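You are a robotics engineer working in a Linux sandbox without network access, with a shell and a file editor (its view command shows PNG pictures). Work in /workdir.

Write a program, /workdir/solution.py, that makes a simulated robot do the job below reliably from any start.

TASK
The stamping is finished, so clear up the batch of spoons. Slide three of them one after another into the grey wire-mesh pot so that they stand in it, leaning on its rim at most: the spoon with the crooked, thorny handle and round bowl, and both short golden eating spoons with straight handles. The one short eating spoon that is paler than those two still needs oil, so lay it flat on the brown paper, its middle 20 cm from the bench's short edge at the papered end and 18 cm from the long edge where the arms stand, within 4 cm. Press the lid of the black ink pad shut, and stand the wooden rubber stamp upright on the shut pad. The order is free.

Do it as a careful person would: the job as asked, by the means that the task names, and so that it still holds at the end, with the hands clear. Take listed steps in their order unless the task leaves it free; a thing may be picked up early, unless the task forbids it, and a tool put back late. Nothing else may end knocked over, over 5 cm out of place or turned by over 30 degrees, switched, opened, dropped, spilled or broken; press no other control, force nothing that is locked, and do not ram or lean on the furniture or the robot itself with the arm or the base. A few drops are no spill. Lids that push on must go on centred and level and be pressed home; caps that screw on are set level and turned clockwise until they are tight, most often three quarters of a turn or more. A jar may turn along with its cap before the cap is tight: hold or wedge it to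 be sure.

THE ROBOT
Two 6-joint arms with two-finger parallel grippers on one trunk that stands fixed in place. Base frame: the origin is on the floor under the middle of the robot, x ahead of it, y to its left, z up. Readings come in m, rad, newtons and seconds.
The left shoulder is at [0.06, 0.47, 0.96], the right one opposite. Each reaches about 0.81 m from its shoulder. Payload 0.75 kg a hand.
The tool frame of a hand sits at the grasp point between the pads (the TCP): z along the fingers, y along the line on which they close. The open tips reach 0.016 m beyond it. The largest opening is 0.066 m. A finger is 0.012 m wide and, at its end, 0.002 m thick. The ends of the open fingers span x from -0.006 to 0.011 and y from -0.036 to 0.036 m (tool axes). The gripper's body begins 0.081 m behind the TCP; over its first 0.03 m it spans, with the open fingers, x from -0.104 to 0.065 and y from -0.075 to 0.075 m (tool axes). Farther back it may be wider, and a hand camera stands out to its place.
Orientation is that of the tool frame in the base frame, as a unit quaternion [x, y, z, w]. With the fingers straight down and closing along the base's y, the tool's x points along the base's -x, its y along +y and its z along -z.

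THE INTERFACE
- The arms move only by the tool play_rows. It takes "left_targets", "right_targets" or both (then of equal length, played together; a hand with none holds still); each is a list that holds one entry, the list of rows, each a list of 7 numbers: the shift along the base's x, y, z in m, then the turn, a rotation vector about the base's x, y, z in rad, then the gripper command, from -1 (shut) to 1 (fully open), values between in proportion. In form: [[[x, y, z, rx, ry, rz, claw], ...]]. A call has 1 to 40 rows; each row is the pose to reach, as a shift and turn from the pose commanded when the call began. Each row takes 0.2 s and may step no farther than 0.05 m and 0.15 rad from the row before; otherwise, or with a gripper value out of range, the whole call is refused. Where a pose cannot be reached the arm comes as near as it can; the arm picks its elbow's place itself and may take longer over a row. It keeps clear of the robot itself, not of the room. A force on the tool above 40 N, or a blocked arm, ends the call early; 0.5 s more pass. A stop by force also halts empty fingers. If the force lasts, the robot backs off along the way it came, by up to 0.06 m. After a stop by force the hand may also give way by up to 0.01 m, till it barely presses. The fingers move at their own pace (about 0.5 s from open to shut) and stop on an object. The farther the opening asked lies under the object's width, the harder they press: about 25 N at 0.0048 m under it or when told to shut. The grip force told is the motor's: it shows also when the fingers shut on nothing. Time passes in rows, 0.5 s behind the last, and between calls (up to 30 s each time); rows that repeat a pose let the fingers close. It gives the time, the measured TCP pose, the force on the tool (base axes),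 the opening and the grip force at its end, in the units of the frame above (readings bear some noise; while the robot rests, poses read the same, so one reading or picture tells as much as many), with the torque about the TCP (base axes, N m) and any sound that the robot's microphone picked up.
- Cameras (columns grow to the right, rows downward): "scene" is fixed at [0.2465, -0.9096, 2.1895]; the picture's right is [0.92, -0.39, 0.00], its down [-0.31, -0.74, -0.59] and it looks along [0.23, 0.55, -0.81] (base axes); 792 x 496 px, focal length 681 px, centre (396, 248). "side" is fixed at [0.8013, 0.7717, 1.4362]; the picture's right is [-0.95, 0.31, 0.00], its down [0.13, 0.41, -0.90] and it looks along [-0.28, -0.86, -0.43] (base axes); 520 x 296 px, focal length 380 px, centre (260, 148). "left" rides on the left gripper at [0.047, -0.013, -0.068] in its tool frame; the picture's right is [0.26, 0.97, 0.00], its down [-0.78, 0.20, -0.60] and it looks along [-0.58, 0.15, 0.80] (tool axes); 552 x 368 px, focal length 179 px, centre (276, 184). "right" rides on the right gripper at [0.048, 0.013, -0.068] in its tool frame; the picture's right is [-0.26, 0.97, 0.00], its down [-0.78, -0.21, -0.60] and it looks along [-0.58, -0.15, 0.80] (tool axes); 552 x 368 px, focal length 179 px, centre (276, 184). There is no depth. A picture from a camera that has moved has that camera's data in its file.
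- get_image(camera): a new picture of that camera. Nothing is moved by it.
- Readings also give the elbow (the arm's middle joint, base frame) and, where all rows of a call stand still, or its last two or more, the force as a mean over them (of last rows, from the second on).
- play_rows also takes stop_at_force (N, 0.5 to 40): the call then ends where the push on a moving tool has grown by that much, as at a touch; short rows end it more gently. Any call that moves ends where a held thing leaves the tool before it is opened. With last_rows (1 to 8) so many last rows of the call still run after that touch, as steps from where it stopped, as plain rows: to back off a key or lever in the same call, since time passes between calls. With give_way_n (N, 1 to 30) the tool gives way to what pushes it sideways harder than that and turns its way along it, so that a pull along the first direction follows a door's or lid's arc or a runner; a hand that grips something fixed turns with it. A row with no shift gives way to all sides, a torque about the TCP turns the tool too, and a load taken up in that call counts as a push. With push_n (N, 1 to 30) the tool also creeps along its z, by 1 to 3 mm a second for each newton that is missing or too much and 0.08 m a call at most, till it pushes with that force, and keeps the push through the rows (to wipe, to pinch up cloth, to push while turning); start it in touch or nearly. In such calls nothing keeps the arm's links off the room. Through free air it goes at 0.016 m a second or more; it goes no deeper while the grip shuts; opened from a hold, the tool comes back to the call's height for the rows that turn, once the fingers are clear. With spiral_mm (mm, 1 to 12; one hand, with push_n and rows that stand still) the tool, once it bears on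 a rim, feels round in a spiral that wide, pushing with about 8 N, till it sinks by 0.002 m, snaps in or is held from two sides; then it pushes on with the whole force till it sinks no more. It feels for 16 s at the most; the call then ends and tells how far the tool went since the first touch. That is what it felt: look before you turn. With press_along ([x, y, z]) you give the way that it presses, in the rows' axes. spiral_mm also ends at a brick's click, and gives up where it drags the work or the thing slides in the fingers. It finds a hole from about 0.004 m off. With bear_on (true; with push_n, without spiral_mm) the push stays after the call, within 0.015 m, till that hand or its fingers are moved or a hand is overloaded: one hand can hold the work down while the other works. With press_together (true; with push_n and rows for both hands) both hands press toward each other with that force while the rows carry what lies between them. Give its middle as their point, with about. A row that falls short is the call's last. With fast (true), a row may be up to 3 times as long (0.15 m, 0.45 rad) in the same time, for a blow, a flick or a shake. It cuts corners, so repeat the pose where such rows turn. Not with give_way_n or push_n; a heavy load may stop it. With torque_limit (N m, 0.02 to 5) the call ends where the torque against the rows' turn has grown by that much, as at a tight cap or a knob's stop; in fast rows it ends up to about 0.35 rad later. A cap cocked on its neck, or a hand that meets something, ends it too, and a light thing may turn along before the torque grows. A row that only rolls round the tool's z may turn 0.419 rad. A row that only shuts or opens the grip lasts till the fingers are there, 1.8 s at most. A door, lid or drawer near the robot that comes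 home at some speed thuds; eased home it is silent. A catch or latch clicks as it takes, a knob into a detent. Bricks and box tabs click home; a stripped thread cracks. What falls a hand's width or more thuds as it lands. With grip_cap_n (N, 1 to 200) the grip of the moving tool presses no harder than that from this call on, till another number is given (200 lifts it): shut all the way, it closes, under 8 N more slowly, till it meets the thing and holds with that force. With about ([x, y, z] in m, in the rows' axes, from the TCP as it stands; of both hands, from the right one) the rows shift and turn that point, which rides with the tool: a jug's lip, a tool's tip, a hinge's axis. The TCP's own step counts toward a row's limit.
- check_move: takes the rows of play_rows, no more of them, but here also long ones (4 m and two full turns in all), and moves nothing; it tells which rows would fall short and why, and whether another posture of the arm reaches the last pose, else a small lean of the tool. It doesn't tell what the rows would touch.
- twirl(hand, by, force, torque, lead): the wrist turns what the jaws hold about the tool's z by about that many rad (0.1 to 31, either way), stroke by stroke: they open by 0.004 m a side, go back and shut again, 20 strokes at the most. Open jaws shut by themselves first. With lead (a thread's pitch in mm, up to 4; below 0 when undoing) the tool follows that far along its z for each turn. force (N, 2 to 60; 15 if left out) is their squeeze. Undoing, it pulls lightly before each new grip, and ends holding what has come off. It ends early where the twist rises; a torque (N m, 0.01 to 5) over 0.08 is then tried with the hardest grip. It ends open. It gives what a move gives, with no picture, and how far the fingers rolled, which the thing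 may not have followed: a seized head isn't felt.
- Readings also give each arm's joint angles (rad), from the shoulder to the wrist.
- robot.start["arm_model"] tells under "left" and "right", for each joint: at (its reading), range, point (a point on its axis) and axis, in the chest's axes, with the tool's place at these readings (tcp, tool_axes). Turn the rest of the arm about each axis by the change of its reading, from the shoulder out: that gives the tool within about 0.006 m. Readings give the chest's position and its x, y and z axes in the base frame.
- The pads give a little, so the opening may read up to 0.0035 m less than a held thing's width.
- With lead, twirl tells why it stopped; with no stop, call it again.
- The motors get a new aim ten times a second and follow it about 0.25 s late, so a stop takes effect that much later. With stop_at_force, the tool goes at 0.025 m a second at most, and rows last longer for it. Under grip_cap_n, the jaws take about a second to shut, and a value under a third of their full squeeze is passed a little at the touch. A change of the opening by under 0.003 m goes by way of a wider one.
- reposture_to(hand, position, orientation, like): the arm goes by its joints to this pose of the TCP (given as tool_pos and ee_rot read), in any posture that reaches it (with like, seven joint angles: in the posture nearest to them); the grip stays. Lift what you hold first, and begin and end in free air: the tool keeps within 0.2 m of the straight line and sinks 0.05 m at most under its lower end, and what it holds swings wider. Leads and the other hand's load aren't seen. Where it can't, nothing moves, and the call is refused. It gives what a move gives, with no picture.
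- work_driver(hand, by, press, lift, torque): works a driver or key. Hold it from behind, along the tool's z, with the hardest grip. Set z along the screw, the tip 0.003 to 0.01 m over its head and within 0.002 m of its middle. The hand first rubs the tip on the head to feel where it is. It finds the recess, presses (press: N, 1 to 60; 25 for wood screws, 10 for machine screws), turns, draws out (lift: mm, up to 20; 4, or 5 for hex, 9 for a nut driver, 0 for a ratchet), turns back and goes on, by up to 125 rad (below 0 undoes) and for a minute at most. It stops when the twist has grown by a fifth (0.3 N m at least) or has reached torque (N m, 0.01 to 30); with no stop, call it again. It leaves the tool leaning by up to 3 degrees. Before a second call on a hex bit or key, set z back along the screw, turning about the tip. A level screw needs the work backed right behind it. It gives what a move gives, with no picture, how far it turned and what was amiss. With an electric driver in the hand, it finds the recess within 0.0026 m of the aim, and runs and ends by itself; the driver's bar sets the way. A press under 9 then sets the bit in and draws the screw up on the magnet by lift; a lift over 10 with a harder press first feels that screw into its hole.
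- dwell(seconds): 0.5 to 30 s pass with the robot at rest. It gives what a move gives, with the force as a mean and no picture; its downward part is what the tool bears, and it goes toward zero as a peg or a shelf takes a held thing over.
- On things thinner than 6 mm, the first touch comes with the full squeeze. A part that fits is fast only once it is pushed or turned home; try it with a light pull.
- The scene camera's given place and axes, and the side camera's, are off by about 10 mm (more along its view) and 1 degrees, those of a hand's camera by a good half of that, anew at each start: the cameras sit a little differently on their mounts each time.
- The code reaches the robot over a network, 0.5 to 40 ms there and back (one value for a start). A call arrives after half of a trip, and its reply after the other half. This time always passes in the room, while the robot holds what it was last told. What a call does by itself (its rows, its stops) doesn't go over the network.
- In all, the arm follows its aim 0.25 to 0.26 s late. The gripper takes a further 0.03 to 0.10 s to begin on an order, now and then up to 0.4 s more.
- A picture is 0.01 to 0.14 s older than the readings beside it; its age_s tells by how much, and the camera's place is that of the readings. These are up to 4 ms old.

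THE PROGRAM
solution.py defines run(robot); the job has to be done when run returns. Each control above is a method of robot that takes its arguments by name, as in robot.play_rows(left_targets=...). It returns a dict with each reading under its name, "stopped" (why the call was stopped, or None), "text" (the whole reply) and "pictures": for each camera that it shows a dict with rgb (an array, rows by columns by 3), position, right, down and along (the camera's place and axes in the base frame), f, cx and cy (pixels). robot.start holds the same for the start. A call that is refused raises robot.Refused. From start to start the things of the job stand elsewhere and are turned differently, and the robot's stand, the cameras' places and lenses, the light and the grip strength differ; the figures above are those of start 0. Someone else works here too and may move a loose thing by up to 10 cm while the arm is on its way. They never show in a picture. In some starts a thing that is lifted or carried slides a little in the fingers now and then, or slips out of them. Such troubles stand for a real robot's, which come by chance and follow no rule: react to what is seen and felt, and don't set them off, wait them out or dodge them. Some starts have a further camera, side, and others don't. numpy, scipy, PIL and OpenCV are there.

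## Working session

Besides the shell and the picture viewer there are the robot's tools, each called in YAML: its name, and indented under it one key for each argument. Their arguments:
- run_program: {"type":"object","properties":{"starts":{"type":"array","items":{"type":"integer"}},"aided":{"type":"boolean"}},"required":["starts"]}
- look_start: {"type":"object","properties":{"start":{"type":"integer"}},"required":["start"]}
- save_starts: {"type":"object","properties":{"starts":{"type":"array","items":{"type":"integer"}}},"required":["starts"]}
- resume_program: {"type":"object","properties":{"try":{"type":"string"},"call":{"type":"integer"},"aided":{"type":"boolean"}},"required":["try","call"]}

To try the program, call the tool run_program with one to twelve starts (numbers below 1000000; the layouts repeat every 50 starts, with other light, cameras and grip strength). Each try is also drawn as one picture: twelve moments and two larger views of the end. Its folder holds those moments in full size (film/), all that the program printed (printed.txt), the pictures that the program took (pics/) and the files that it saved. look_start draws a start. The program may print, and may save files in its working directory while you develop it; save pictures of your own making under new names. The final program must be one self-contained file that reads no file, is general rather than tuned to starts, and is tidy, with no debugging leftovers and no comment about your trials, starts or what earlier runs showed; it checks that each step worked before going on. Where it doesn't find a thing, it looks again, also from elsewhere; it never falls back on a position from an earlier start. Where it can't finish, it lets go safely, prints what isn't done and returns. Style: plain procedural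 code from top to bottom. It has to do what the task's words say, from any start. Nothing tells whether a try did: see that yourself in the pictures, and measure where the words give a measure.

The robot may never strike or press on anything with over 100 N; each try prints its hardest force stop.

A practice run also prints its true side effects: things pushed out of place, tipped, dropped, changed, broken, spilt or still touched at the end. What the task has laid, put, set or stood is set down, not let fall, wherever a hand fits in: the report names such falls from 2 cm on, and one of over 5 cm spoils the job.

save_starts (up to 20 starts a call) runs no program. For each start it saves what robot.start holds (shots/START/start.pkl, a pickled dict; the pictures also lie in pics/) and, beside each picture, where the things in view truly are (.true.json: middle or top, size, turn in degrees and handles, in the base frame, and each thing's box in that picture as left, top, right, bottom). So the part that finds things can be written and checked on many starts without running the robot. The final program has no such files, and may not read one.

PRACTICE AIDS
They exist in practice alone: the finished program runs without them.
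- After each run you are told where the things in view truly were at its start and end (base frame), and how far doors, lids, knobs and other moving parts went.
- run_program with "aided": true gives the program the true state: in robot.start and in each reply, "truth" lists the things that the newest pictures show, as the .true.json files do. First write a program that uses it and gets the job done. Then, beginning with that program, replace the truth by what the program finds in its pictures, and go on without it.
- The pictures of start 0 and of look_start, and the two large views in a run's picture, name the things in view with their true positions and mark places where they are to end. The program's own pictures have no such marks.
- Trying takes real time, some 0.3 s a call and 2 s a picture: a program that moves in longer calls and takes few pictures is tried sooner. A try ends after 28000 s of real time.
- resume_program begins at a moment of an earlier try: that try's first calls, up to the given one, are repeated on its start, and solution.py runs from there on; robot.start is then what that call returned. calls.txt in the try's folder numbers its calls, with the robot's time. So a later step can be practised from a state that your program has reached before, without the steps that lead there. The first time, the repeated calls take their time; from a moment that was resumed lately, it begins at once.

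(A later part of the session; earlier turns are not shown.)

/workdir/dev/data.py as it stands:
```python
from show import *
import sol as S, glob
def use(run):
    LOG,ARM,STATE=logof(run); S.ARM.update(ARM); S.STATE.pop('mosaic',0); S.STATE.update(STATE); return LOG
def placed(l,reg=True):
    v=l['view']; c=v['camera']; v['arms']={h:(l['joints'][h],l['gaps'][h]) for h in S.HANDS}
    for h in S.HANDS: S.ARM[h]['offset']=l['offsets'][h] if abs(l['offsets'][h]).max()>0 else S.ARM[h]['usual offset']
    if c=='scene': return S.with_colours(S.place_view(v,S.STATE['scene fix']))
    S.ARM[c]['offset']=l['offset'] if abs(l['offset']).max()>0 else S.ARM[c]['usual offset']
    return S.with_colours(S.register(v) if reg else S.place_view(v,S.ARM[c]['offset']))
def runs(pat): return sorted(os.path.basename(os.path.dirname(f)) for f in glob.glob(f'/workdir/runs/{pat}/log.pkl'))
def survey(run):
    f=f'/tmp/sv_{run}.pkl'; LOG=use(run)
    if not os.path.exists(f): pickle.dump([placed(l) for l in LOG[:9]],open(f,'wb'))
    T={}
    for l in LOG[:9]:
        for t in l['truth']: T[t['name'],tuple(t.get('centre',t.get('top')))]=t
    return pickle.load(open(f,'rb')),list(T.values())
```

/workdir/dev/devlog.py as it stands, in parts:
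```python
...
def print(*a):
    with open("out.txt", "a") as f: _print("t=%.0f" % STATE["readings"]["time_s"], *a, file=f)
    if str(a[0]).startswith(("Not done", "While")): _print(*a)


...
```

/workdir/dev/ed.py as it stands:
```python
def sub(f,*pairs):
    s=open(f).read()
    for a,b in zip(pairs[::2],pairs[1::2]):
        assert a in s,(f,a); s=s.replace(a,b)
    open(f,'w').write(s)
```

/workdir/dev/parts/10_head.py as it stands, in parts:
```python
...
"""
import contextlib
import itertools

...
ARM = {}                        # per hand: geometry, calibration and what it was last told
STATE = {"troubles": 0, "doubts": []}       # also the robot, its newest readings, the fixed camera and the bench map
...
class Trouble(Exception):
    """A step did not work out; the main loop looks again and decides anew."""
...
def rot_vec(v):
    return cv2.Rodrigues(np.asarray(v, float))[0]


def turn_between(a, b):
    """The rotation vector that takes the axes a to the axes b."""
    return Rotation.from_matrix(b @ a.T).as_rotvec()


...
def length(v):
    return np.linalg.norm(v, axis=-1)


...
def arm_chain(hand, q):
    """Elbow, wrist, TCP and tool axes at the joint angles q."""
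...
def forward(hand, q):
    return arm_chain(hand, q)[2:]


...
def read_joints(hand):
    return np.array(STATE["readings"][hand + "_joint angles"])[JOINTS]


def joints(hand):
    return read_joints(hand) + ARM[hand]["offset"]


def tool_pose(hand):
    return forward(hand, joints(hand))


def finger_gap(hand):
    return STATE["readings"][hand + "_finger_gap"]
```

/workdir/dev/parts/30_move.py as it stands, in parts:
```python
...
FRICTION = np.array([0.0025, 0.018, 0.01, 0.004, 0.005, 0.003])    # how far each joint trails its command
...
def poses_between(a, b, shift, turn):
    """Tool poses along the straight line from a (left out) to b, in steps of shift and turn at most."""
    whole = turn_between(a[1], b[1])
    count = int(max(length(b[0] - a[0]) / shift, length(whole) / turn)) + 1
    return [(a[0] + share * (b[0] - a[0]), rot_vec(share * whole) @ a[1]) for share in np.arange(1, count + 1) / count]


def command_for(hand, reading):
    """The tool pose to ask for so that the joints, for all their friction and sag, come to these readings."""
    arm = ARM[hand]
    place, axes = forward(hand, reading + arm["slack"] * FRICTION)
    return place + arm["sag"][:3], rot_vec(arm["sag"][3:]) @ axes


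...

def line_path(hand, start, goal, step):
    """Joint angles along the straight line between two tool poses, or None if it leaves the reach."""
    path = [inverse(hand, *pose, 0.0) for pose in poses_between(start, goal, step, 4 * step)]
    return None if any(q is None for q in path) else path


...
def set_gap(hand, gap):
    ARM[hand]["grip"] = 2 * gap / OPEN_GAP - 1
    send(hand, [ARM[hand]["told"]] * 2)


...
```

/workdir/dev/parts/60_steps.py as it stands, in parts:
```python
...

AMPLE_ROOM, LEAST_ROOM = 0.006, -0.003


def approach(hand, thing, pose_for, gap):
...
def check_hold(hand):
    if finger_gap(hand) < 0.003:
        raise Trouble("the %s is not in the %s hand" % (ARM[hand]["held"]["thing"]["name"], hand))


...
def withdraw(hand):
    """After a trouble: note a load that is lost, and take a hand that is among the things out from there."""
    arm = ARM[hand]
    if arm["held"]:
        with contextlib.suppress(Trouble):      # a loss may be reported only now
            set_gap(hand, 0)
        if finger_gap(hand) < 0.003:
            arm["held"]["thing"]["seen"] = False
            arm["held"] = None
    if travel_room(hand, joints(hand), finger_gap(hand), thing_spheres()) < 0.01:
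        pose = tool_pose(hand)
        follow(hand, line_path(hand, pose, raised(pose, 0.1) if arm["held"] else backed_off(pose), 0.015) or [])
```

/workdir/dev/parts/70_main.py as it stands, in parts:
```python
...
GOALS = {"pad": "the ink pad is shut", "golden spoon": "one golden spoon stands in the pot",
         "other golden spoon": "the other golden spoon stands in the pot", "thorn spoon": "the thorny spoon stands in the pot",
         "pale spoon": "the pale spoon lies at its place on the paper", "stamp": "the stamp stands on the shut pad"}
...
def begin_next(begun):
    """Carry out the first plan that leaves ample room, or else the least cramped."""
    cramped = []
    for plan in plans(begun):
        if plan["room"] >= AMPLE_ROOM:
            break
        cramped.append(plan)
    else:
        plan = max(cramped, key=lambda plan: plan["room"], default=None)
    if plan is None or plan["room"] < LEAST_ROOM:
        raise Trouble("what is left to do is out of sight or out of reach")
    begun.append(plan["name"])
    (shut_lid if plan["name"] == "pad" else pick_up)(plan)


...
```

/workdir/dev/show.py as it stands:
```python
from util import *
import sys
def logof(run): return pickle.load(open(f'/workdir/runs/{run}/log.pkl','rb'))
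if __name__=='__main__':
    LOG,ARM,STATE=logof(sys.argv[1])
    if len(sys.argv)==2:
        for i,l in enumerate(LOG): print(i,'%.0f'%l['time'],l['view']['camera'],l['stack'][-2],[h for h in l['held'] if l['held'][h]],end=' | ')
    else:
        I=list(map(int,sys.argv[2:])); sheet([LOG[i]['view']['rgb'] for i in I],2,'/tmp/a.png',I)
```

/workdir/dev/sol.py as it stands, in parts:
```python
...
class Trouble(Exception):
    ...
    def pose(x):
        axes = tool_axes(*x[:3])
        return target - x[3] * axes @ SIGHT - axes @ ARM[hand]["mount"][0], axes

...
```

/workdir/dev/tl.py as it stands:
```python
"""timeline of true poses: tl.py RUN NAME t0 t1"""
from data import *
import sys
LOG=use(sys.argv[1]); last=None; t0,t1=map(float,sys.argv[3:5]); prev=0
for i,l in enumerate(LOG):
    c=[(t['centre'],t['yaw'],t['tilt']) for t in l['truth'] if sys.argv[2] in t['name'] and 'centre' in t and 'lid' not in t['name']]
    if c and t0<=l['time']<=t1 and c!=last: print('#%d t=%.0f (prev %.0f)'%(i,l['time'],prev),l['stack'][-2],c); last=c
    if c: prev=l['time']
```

```bash
cd /workdir/dev; cat > /tmp/e.py <<'E'
from ed import sub
s=open('parts/30_move.py').read()
a=s.index('def command_for('); b=s.index('def line_path(')
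s=s[:a]+'''def led(hand, reading):
    """The tool pose with each joint led by its friction and by the arm's weight."""
    elbow, wrist = (length((point - ARM[hand]["shoulder"])[:2]) for point in arm_chain(hand, reading)[:2])
    weight = np.array([0, wrist, wrist - elbow, 0, 0, 0])
    return forward(hand, reading + ARM[hand]["slack"] * FRICTION - 0.04 * weight)


def command_for(hand, reading):
    """The tool pose to ask for so that the joints come to these readings."""
    place, axes = led(hand, reading)
    return place + ARM[hand]["sag"][:3], rot_vec(ARM[hand]["sag"][3:]) @ axes


def send(hand, commands):
    """Play tool poses as rows. A stop is a trouble, unless it only tells that a thing already given up has left."""
    arm = ARM[hand]
    while commands:
        place, axes = arm["told"]
        commands = [pose for a, b in zip([arm["told"]] + commands, commands) for pose in poses_between(a, b, 0.049, 0.135)]
        rows = []
        while len(rows) < min(len(commands), 40) and (not rows or length(rows[-1][3:6]) < 1.3):
            goal, goal_axes = arm["told"] = commands[len(rows)]
            rows.append([float(v) for v in (*(goal - place), *turn_between(axes, goal_axes), arm["grip"])])
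        reply = STATE["readings"] = STATE["robot"].play_rows(**{hand + "_targets": [rows]})
        played = len(rows)
        if reply["stopped"]:
            arm["slack"] = np.zeros(6)
            arm["told"] = command_for(hand, read_joints(hand))
            if arm["held"] or "left the tool" not in reply["stopped"]:
                raise Trouble("the %s arm was stopped: %s" % (hand, reply["stopped"]))
            played = np.argmin([length(pose[0] - arm["told"][0]) for pose in commands[:played]]) + 1
        commands = commands[played:]


def follow(hand, path, touching=False):
    """Move through true joint angles; in free air, learn from where the move ends how far the arm now sags."""
    arm = ARM[hand]
    commands = []
    for before, q in zip([joints(hand)] + path, path):
        arm["slack"] = np.clip(arm["slack"] + (q - before) / 0.002, -1, 1)
        commands.append(command_for(hand, q - arm["offset"]))
    send(hand, commands)
    if not touching:
        place, axes = led(hand, read_joints(hand))
        arm["sag"] = np.r_[arm["told"][0] - place, turn_between(axes, arm["told"][1])]


'''+s[b:]
open('parts/30_move.py','w').write(s)
sub('parts/10_head.py','import contextlib\n','')
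sub('parts/60_steps.py','''    if arm["held"]:
        with contextlib.suppress(Trouble):      # a loss may be reported only now
            set_gap(hand, 0)
        if finger_gap(hand) < 0.003:
            arm["held"]["thing"]["seen"] = False
            arm["held"] = None
''','''    if arm["held"] and finger_gap(hand) >= EMPTY_GAP:
        set_gap(hand, 0)
    if arm["held"] and finger_gap(hand) < EMPTY_GAP:
        arm["held"]["thing"]["seen"] = False
        arm["held"] = None
''','    if finger_gap(hand) < 0.003:\n','    if finger_gap(hand) < EMPTY_GAP:\n','AMPLE_ROOM, LEAST_ROOM = 0.006, -0.003\n','AMPLE_ROOM, LEAST_ROOM = 0.006, -0.003\nEMPTY_GAP = 0.003               # shut fingers that read less than this hold nothing\n')
sub('parts/70_main.py','''        if plan["room"] >= AMPLE_ROOM:''','''        if plan["room"] >= AMPLE_ROOM / (1 + 2 * begun.count(plan["name"])):''')
E
python3 - < /tmp/e.py; cat > drop.py <<'E'


# ---- dev: drop things on purpose; ONLY limits the job
import os
RND = np.random.default_rng(int.from_bytes(os.urandom(4), "little"))
DROPPED = {}
for k in list(GOALS):
    if k not in ONLY: GOALS.pop(k)
_follow2 = follow
def follow(hand, path, touching=False):
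    held = ARM[hand]["held"]
    if held and traceback.extract_stack()[-2].name == "travel" and traceback.extract_stack()[-3].name != "move_to" and DROPPED.get(held["thing"]["name"], 0) < DROPS:
        DROPPED[held["thing"]["name"]] = DROPPED.get(held["thing"]["name"], 0) + 1
        k = RND.integers(2, len(path) - 3)
        _follow2(hand, path[:k])
        print("DROP", held["thing"]["name"], k, len(path), np.round(tool_pose(hand)[0], 2))
        ARM[hand]["grip"] = 0.6
        _follow2(hand, path[k:k + 3])
        ARM[hand]["grip"] = -1.0
        _follow2(hand, path[k + 3:] * 1)
        return
    _follow2(hand, path, touching)
E
echo 'ONLY, DROPS = ("pad", "stamp"), 2' > /tmp/cfg.py; ./build.sh devlog.py /tmp/cfg.py drop.py
```

```text
(no output)
```

run_program:
  starts: [16,17,19]
  aided: true

```text
start 16: the program ran to its end; ended at 243 s after 98 calls; force stops 0; side effects: stamp tipped; stamp on the floor; stamp was dropped, not set down; picture: runs/024_start16/film.png
truly, at the start (base frame, m): round thorn spoon middle [0.581, -0.17, 0.889], turned 162.0 degrees; brush pot top [0.415, -0.075, 0.884], turned 92.0 degrees; finished eating spoon middle [0.49, 0.061, 0.886], turned 0.0 degrees; finished eating spoon middle [0.49, -0.259, 0.886], turned 0.0 degrees; sanded eating spoon middle [0.49, -0.319, 0.886], turned 0.0 degrees; papered oiling area top [0.73, -0.12, 0.88], turned 90.0 degrees; ink pad lid middle [0.479, 0.244, 0.923], turned to 100.0 degrees (shut 0.0, open 180.0); rubber stamp middle [0.341, 0.257, 0.919], turned -9.0 degrees; ink pad middle [0.458, 0.29, 0.889], turned -155.0 degrees; oil pump middle [0.474, 0.4, 1.074], slid to -0.0 (shut 0.0, open 0.013); brush pot middle [0.415, -0.075, 0.929], turned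 92.0 degrees; oil jar lid middle [0.675, 0.335, 0.885], turned 90.0 degrees; oil jar middle [0.687, 0.075, 0.912], turned 52.0 degrees; warming plate cord middle [0.4, 0.612, 0.894]; wax tin lid middle [0.69, 0.43, 0.884], turned 90.0 degrees
truly, at the end (base frame, m): round thorn spoon middle [0.581, -0.17, 0.889], turned 162.0 degrees; brush pot top [0.415, -0.075, 0.884], turned 92.0 degrees; finished eating spoon middle [0.49, 0.061, 0.886], turned 0.0 degrees; finished eating spoon middle [0.49, -0.259, 0.886], turned 0.0 degrees; sanded eating spoon middle [0.49, -0.319, 0.886], turned 0.0 degrees; papered oiling area top [0.73, -0.12, 0.88], turned 90.0 degrees; ink pad lid middle [0.459, 0.289, 0.896], turned to -0.0 degrees (shut 0.0, open 180.0); rubber stamp middle [0.59, -0.389, 0.015], turned -4.0 degrees; ink pad middle [0.459, 0.29, 0.889], turned -155.0 degrees; oil pump middle [0.474, 0.4, 1.074], slid to -0.0 (shut 0.0, open 0.013); warming plate plug middle [0.365, 0.66, 0.975], turned 90.0 degrees; warming plate cord middle [0.4, 0.612, 0.894]; brush pot middle [0.415, -0.075, 0.929], turned 92.0 degrees; oil warming pan middle [0.605, 0.625, 1.02], turned 90.0 degrees
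truly, parts that move: ink pad lid turns from 0 (shut) to 180 (open) degrees: 100 at the start, -0 to 100 on the way, -0 at the end; oil pump slides from 0 (shut) to 13 (open) mm: -0 at the start, -0 to -0 on the way, -0 at the end
Not done, or not seen to be done: the stamp stands on the shut pad

start 17: the program ran to its end; ended at 401 s after 170 calls; force stops 0; side effects: none; picture: runs/024_start17/film.png
truly, at the start (base frame, m): round thorn spoon middle [0.581, -0.12, 0.889], turned 162.0 degrees; brush pot top [0.444, 0.002, 0.884], turned -105.0 degrees; finished eating spoon middle [0.491, 0.117, 0.886], turned -176.0 degrees; finished eating spoon middle [0.49, -0.209, 0.886], turned 0.0 degrees; sanded eating spoon middle [0.49, -0.269, 0.886], turned 0.0 degrees; papered oiling area top [0.73, -0.07, 0.88], turned 90.0 degrees; ink pad lid middle [0.511, 0.239, 0.924], turned to 100.5 degrees (shut 0.0, open 180.0); rubber stamp middle [0.359, 0.101, 0.919], turned -115.0 degrees; ink pad middle [0.468, 0.264, 0.887], turned -120.0 degrees; oil pump middle [0.474, 0.45, 1.074], slid to -0.0 (shut 0.0, open 0.013); brush pot middle [0.444, 0.002, 0.929], turned -105.0 degrees
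truly, at the end (base frame, m): round thorn spoon middle [0.581, -0.12, 0.889], turned 162.0 degrees; brush pot top [0.444, 0.002, 0.884], turned -106.0 degrees; finished eating spoon middle [0.491, 0.121, 0.886], turned -164.0 degrees; finished eating spoon middle [0.49, -0.209, 0.886], turned 0.0 degrees; sanded eating spoon middle [0.49, -0.269, 0.886], turned 0.0 degrees; papered oiling area top [0.73, -0.07, 0.88], turned 90.0 degrees; ink pad lid middle [0.468, 0.264, 0.895], turned to -0.0 degrees (shut 0.0, open 180.0); rubber stamp middle [0.464, 0.264, 0.936], turned -70.0 degrees; ink pad middle [0.468, 0.264, 0.887], turned -120.0 degrees; oil pump middle [0.474, 0.45, 1.074], slid to -0.0 (shut 0.0, open 0.013); warming plate plug middle [0.365, 0.71, 0.975], turned 90.0 degrees; warming plate cord middle [0.4, 0.662, 0.894]
truly, parts that move: ink pad lid turns from 0 (shut) to 180 (open) degrees: 100.5 at the start, -0 to 100.5 on the way, -0 at the end; oil pump slides from 0 (shut) to 13 (open) mm: -0 at the start, -0 to -0 on the way, -0 at the end

start 19: the program ran to its end; ended at 211 s after 82 calls; force stops 0; side effects: ink pad was pushed out of place; picture: runs/024_start19/film.png
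truly, at the start (base frame, m): round thorn spoon middle [0.631, -0.12, 0.889], turned 162.0 degrees; brush pot top [0.478, 0.013, 0.884], turned 172.0 degrees; finished eating spoon middle [0.54, 0.119, 0.886], turned 162.0 degrees; finished eating spoon middle [0.54, -0.21, 0.886], turned 0.0 degrees; sanded eating spoon middle [0.54, -0.27, 0.886], turned 0.0 degrees; papered oiling area top [0.78, -0.07, 0.88], turned 90.0 degrees; ink pad lid middle [0.535, 0.334, 0.924], turned to 100.5 degrees (shut 0.0, open 180.0); rubber stamp middle [0.37, 0.237, 0.919], turned -113.0 degrees; ink pad middle [0.539, 0.285, 0.887], turned 5.0 degrees; brush pot middle [0.478, 0.013, 0.929], turned 172.0 degrees; oil pump middle [0.525, 0.45, 1.074], slid to -0.0 (shut 0.0, open 0.013)
truly, at the end (base frame, m): round thorn spoon middle [0.632, -0.123, 0.889], turned 162.0 degrees; brush pot top [0.479, 0.01, 0.884], turned 172.0 degrees; finished eating spoon middle [0.537, 0.073, 0.887], turned 171.0 degrees; finished eating spoon middle [0.542, -0.212, 0.886], turned 0.0 degrees; sanded eating spoon middle [0.542, -0.272, 0.886], turned 0.0 degrees; papered oiling area top [0.78, -0.07, 0.88], turned 90.0 degrees; ink pad lid middle [0.513, 0.24, 0.883], turned to 180.0 degrees (shut 0.0, open 180.0); rubber stamp middle [0.37, 0.237, 0.919], turned -113.0 degrees; ink pad middle [0.502, 0.167, 0.887], turned -9.0 degrees; oil pump middle [0.525, 0.45, 1.074], slid to -0.0 (shut 0.0, open 0.013); warming plate plug middle [0.415, 0.71, 0.975], turned 90.0 degrees; warming plate cord middle [0.451, 0.662, 0.894]
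truly, parts that move: ink pad lid turns from 0 (shut) to 180 (open) degrees: 100.5 at the start, 100.5 to 180 on the way, 180 at the end; oil pump slides from 0 (shut) to 13 (open) mm: -0 at the start, -0 to -0 on the way, -0 at the end
Not done, or not seen to be done: the ink pad is shut
Not done, or not seen to be done: the stamp stands on the shut pad
```

```bash
cd /workdir/dev; for s in 16 17 19; do echo == $s; cut -c1-190 ../runs/024_start$s/out.txt | grep -v -E "inpot|^t=.*FOUND" ; done;  python3 tl.py 024_start17 stamp 0 500; python3 tl.py 024_start19 "ink pad" 0 500; python3 show.py 024_start19 9 10
```

```text
== 16
t=49 PLAN pad left  room 15 [-0.01  1.6   0.36  2.5 ]
t=83   fit pad 0.48[-3 -1 -2 t0/3]
t=95   fit pad 0.22[4 -6 -2 t0/3]
t=95 PLAN stamp left  room 35 [-0.21  0.24  3.14]
t=109   fit stam 0.50[-1 1 0]
t=122 DROP stamp 8 16 [0.4  0.26 1.  ]
t=125 Looking again: the stamp is not in the left hand
t=171   many []
t=171 Looking again: what is left to do is out of sight or out of reach
t=243   many []
t=243 Looking again: what is left to do is out of sight or out of reach
t=243 Not done, or not seen to be done: the stamp stands on the shut pad
== 17
t=50 PLAN pad left  room 9 [0.   1.11 0.06 1.6 ]
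t=83   fit pad 0.52[1 3 0]
t=96   fit pad 0.40[0 7 0]
t=96 PLAN stamp left  room 49 [-0.35  0.03  3.12]
t=113   fit stam 0.56[5 2 0]
t=125 DROP stamp 5 12 [0.4  0.16 0.99]
t=128 Looking again: the stamp is not in the left hand
t=176   many [('stam', 0.61, [0.4, 0.15])]
t=176 PLAN stamp left  room 49 [-2.    0.    2.23]
t=212   fit stam 0.58[5 2 0]
t=224 DROP stamp 2 10 [0.41 0.16 0.99]
t=227 Looking again: the stamp is not in the left hand
t=278   many [('stam', 0.67, [0.41, 0.16])]
t=278 PLAN stamp left  room 49 [3.14 0.   1.48]
t=314   fit stam 0.53[5 2 0]
t=334   held stam 0.57[4 3 2 t3/3] [0.57 0.57] moved 2 mm 3 deg gap 28
t=334   fit pad 0.45[1 3 0]
t=340   fit pad 0.45[0 4 0] stays
t=351   fit stam 0.61[4 4 0]
== 19
t=49 PLAN pad left  room 6 [-0.02  2.38  0.09 -2.2 ]
t=82   fit pad 0.15[12 -3 0]
t=92 Looking again: the left arm cannot reach its goal
t=138   many [('pad', 0.4, [0.5, 0.17])]
t=138   many [('eati', 0.62, [0.53, 0.08])]
t=138 PLAN pad left  room -6 [0.01 0.08 0.13 0.33]
t=138 Looking again: what is left to do is out of sight or out of reach
t=211 PLAN pad left  room -7 [ 0.01 -0.14  0.02  3.14]
t=211 Looking again: what is left to do is out of sight or out of reach
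t=211 Not done, or not seen to be done: the ink pad is shut
t=211 Not done, or not seen to be done: the stamp stands on the shut pad
#0 t=12 (prev 0) work [([0.359, 0.101, 0.919], -115.0, 0)]
#12 t=140 (prev 113) work [([0.402, 0.149, 0.919], -102.0, 0)]
#22 t=241 (prev 212) work [([0.409, 0.159, 0.919], -100.0, 0)]
#32 t=334 (prev 314) line_up [([0.467, 0.264, 0.972], -71.0, 3)]
#35 t=340 (prev 334) side_views [([0.465, 0.266, 0.938], -70.0, 2)]
#37 t=345 (prev 340) stand_on_pad [([0.464, 0.264, 0.936], -70.0, 0)]
#0 t=12 (prev 0) work [([0.539, 0.285, 0.887], 5.0, 0)]
#10 t=102 (prev 82) work [([0.502, 0.167, 0.887], -9.0, 0)]
```

View /workdir/runs/024_start19/film.png

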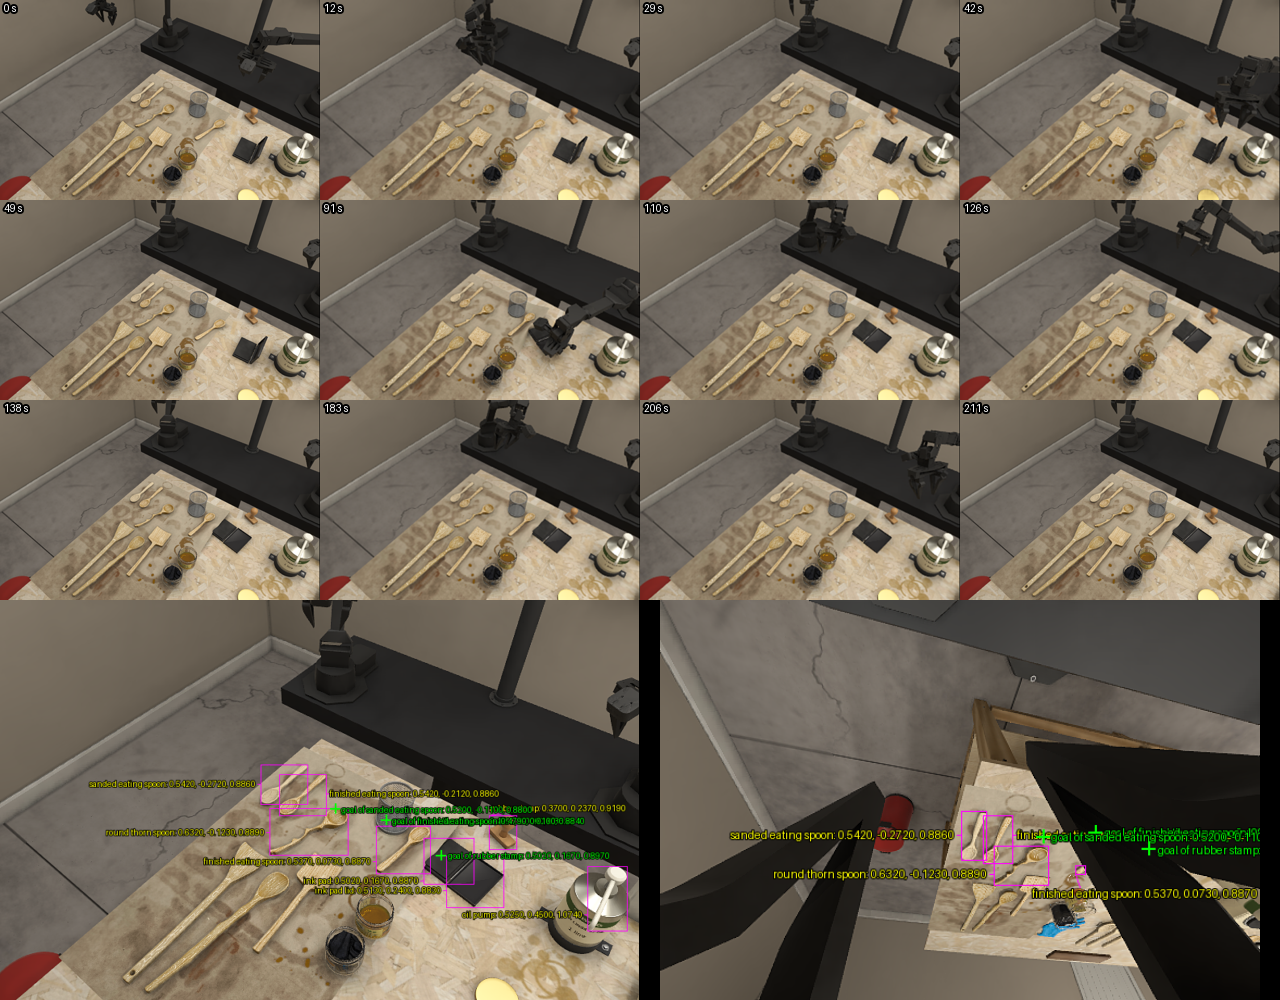

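```bash
cd /workdir/dev && wc -l parts/*.py && cat build.sh
```

```text
  187 parts/10_head.py
  235 parts/20_camera.py
  165 parts/25_shapes.py
  153 parts/30_move.py
   53 parts/35_survey.py
  201 parts/40_fit.py
  242 parts/45_find.py
  252 parts/50_plan.py
  177 parts/60_steps.py
  111 parts/70_main.py
 1776 total
#!/bin/bash
cd /workdir/dev; cat parts/[0-9]*.py > ../solution.py; cat ../solution.py aid.py > sol.py
for f in "$@"; do cat $f >> ../solution.py; done
```

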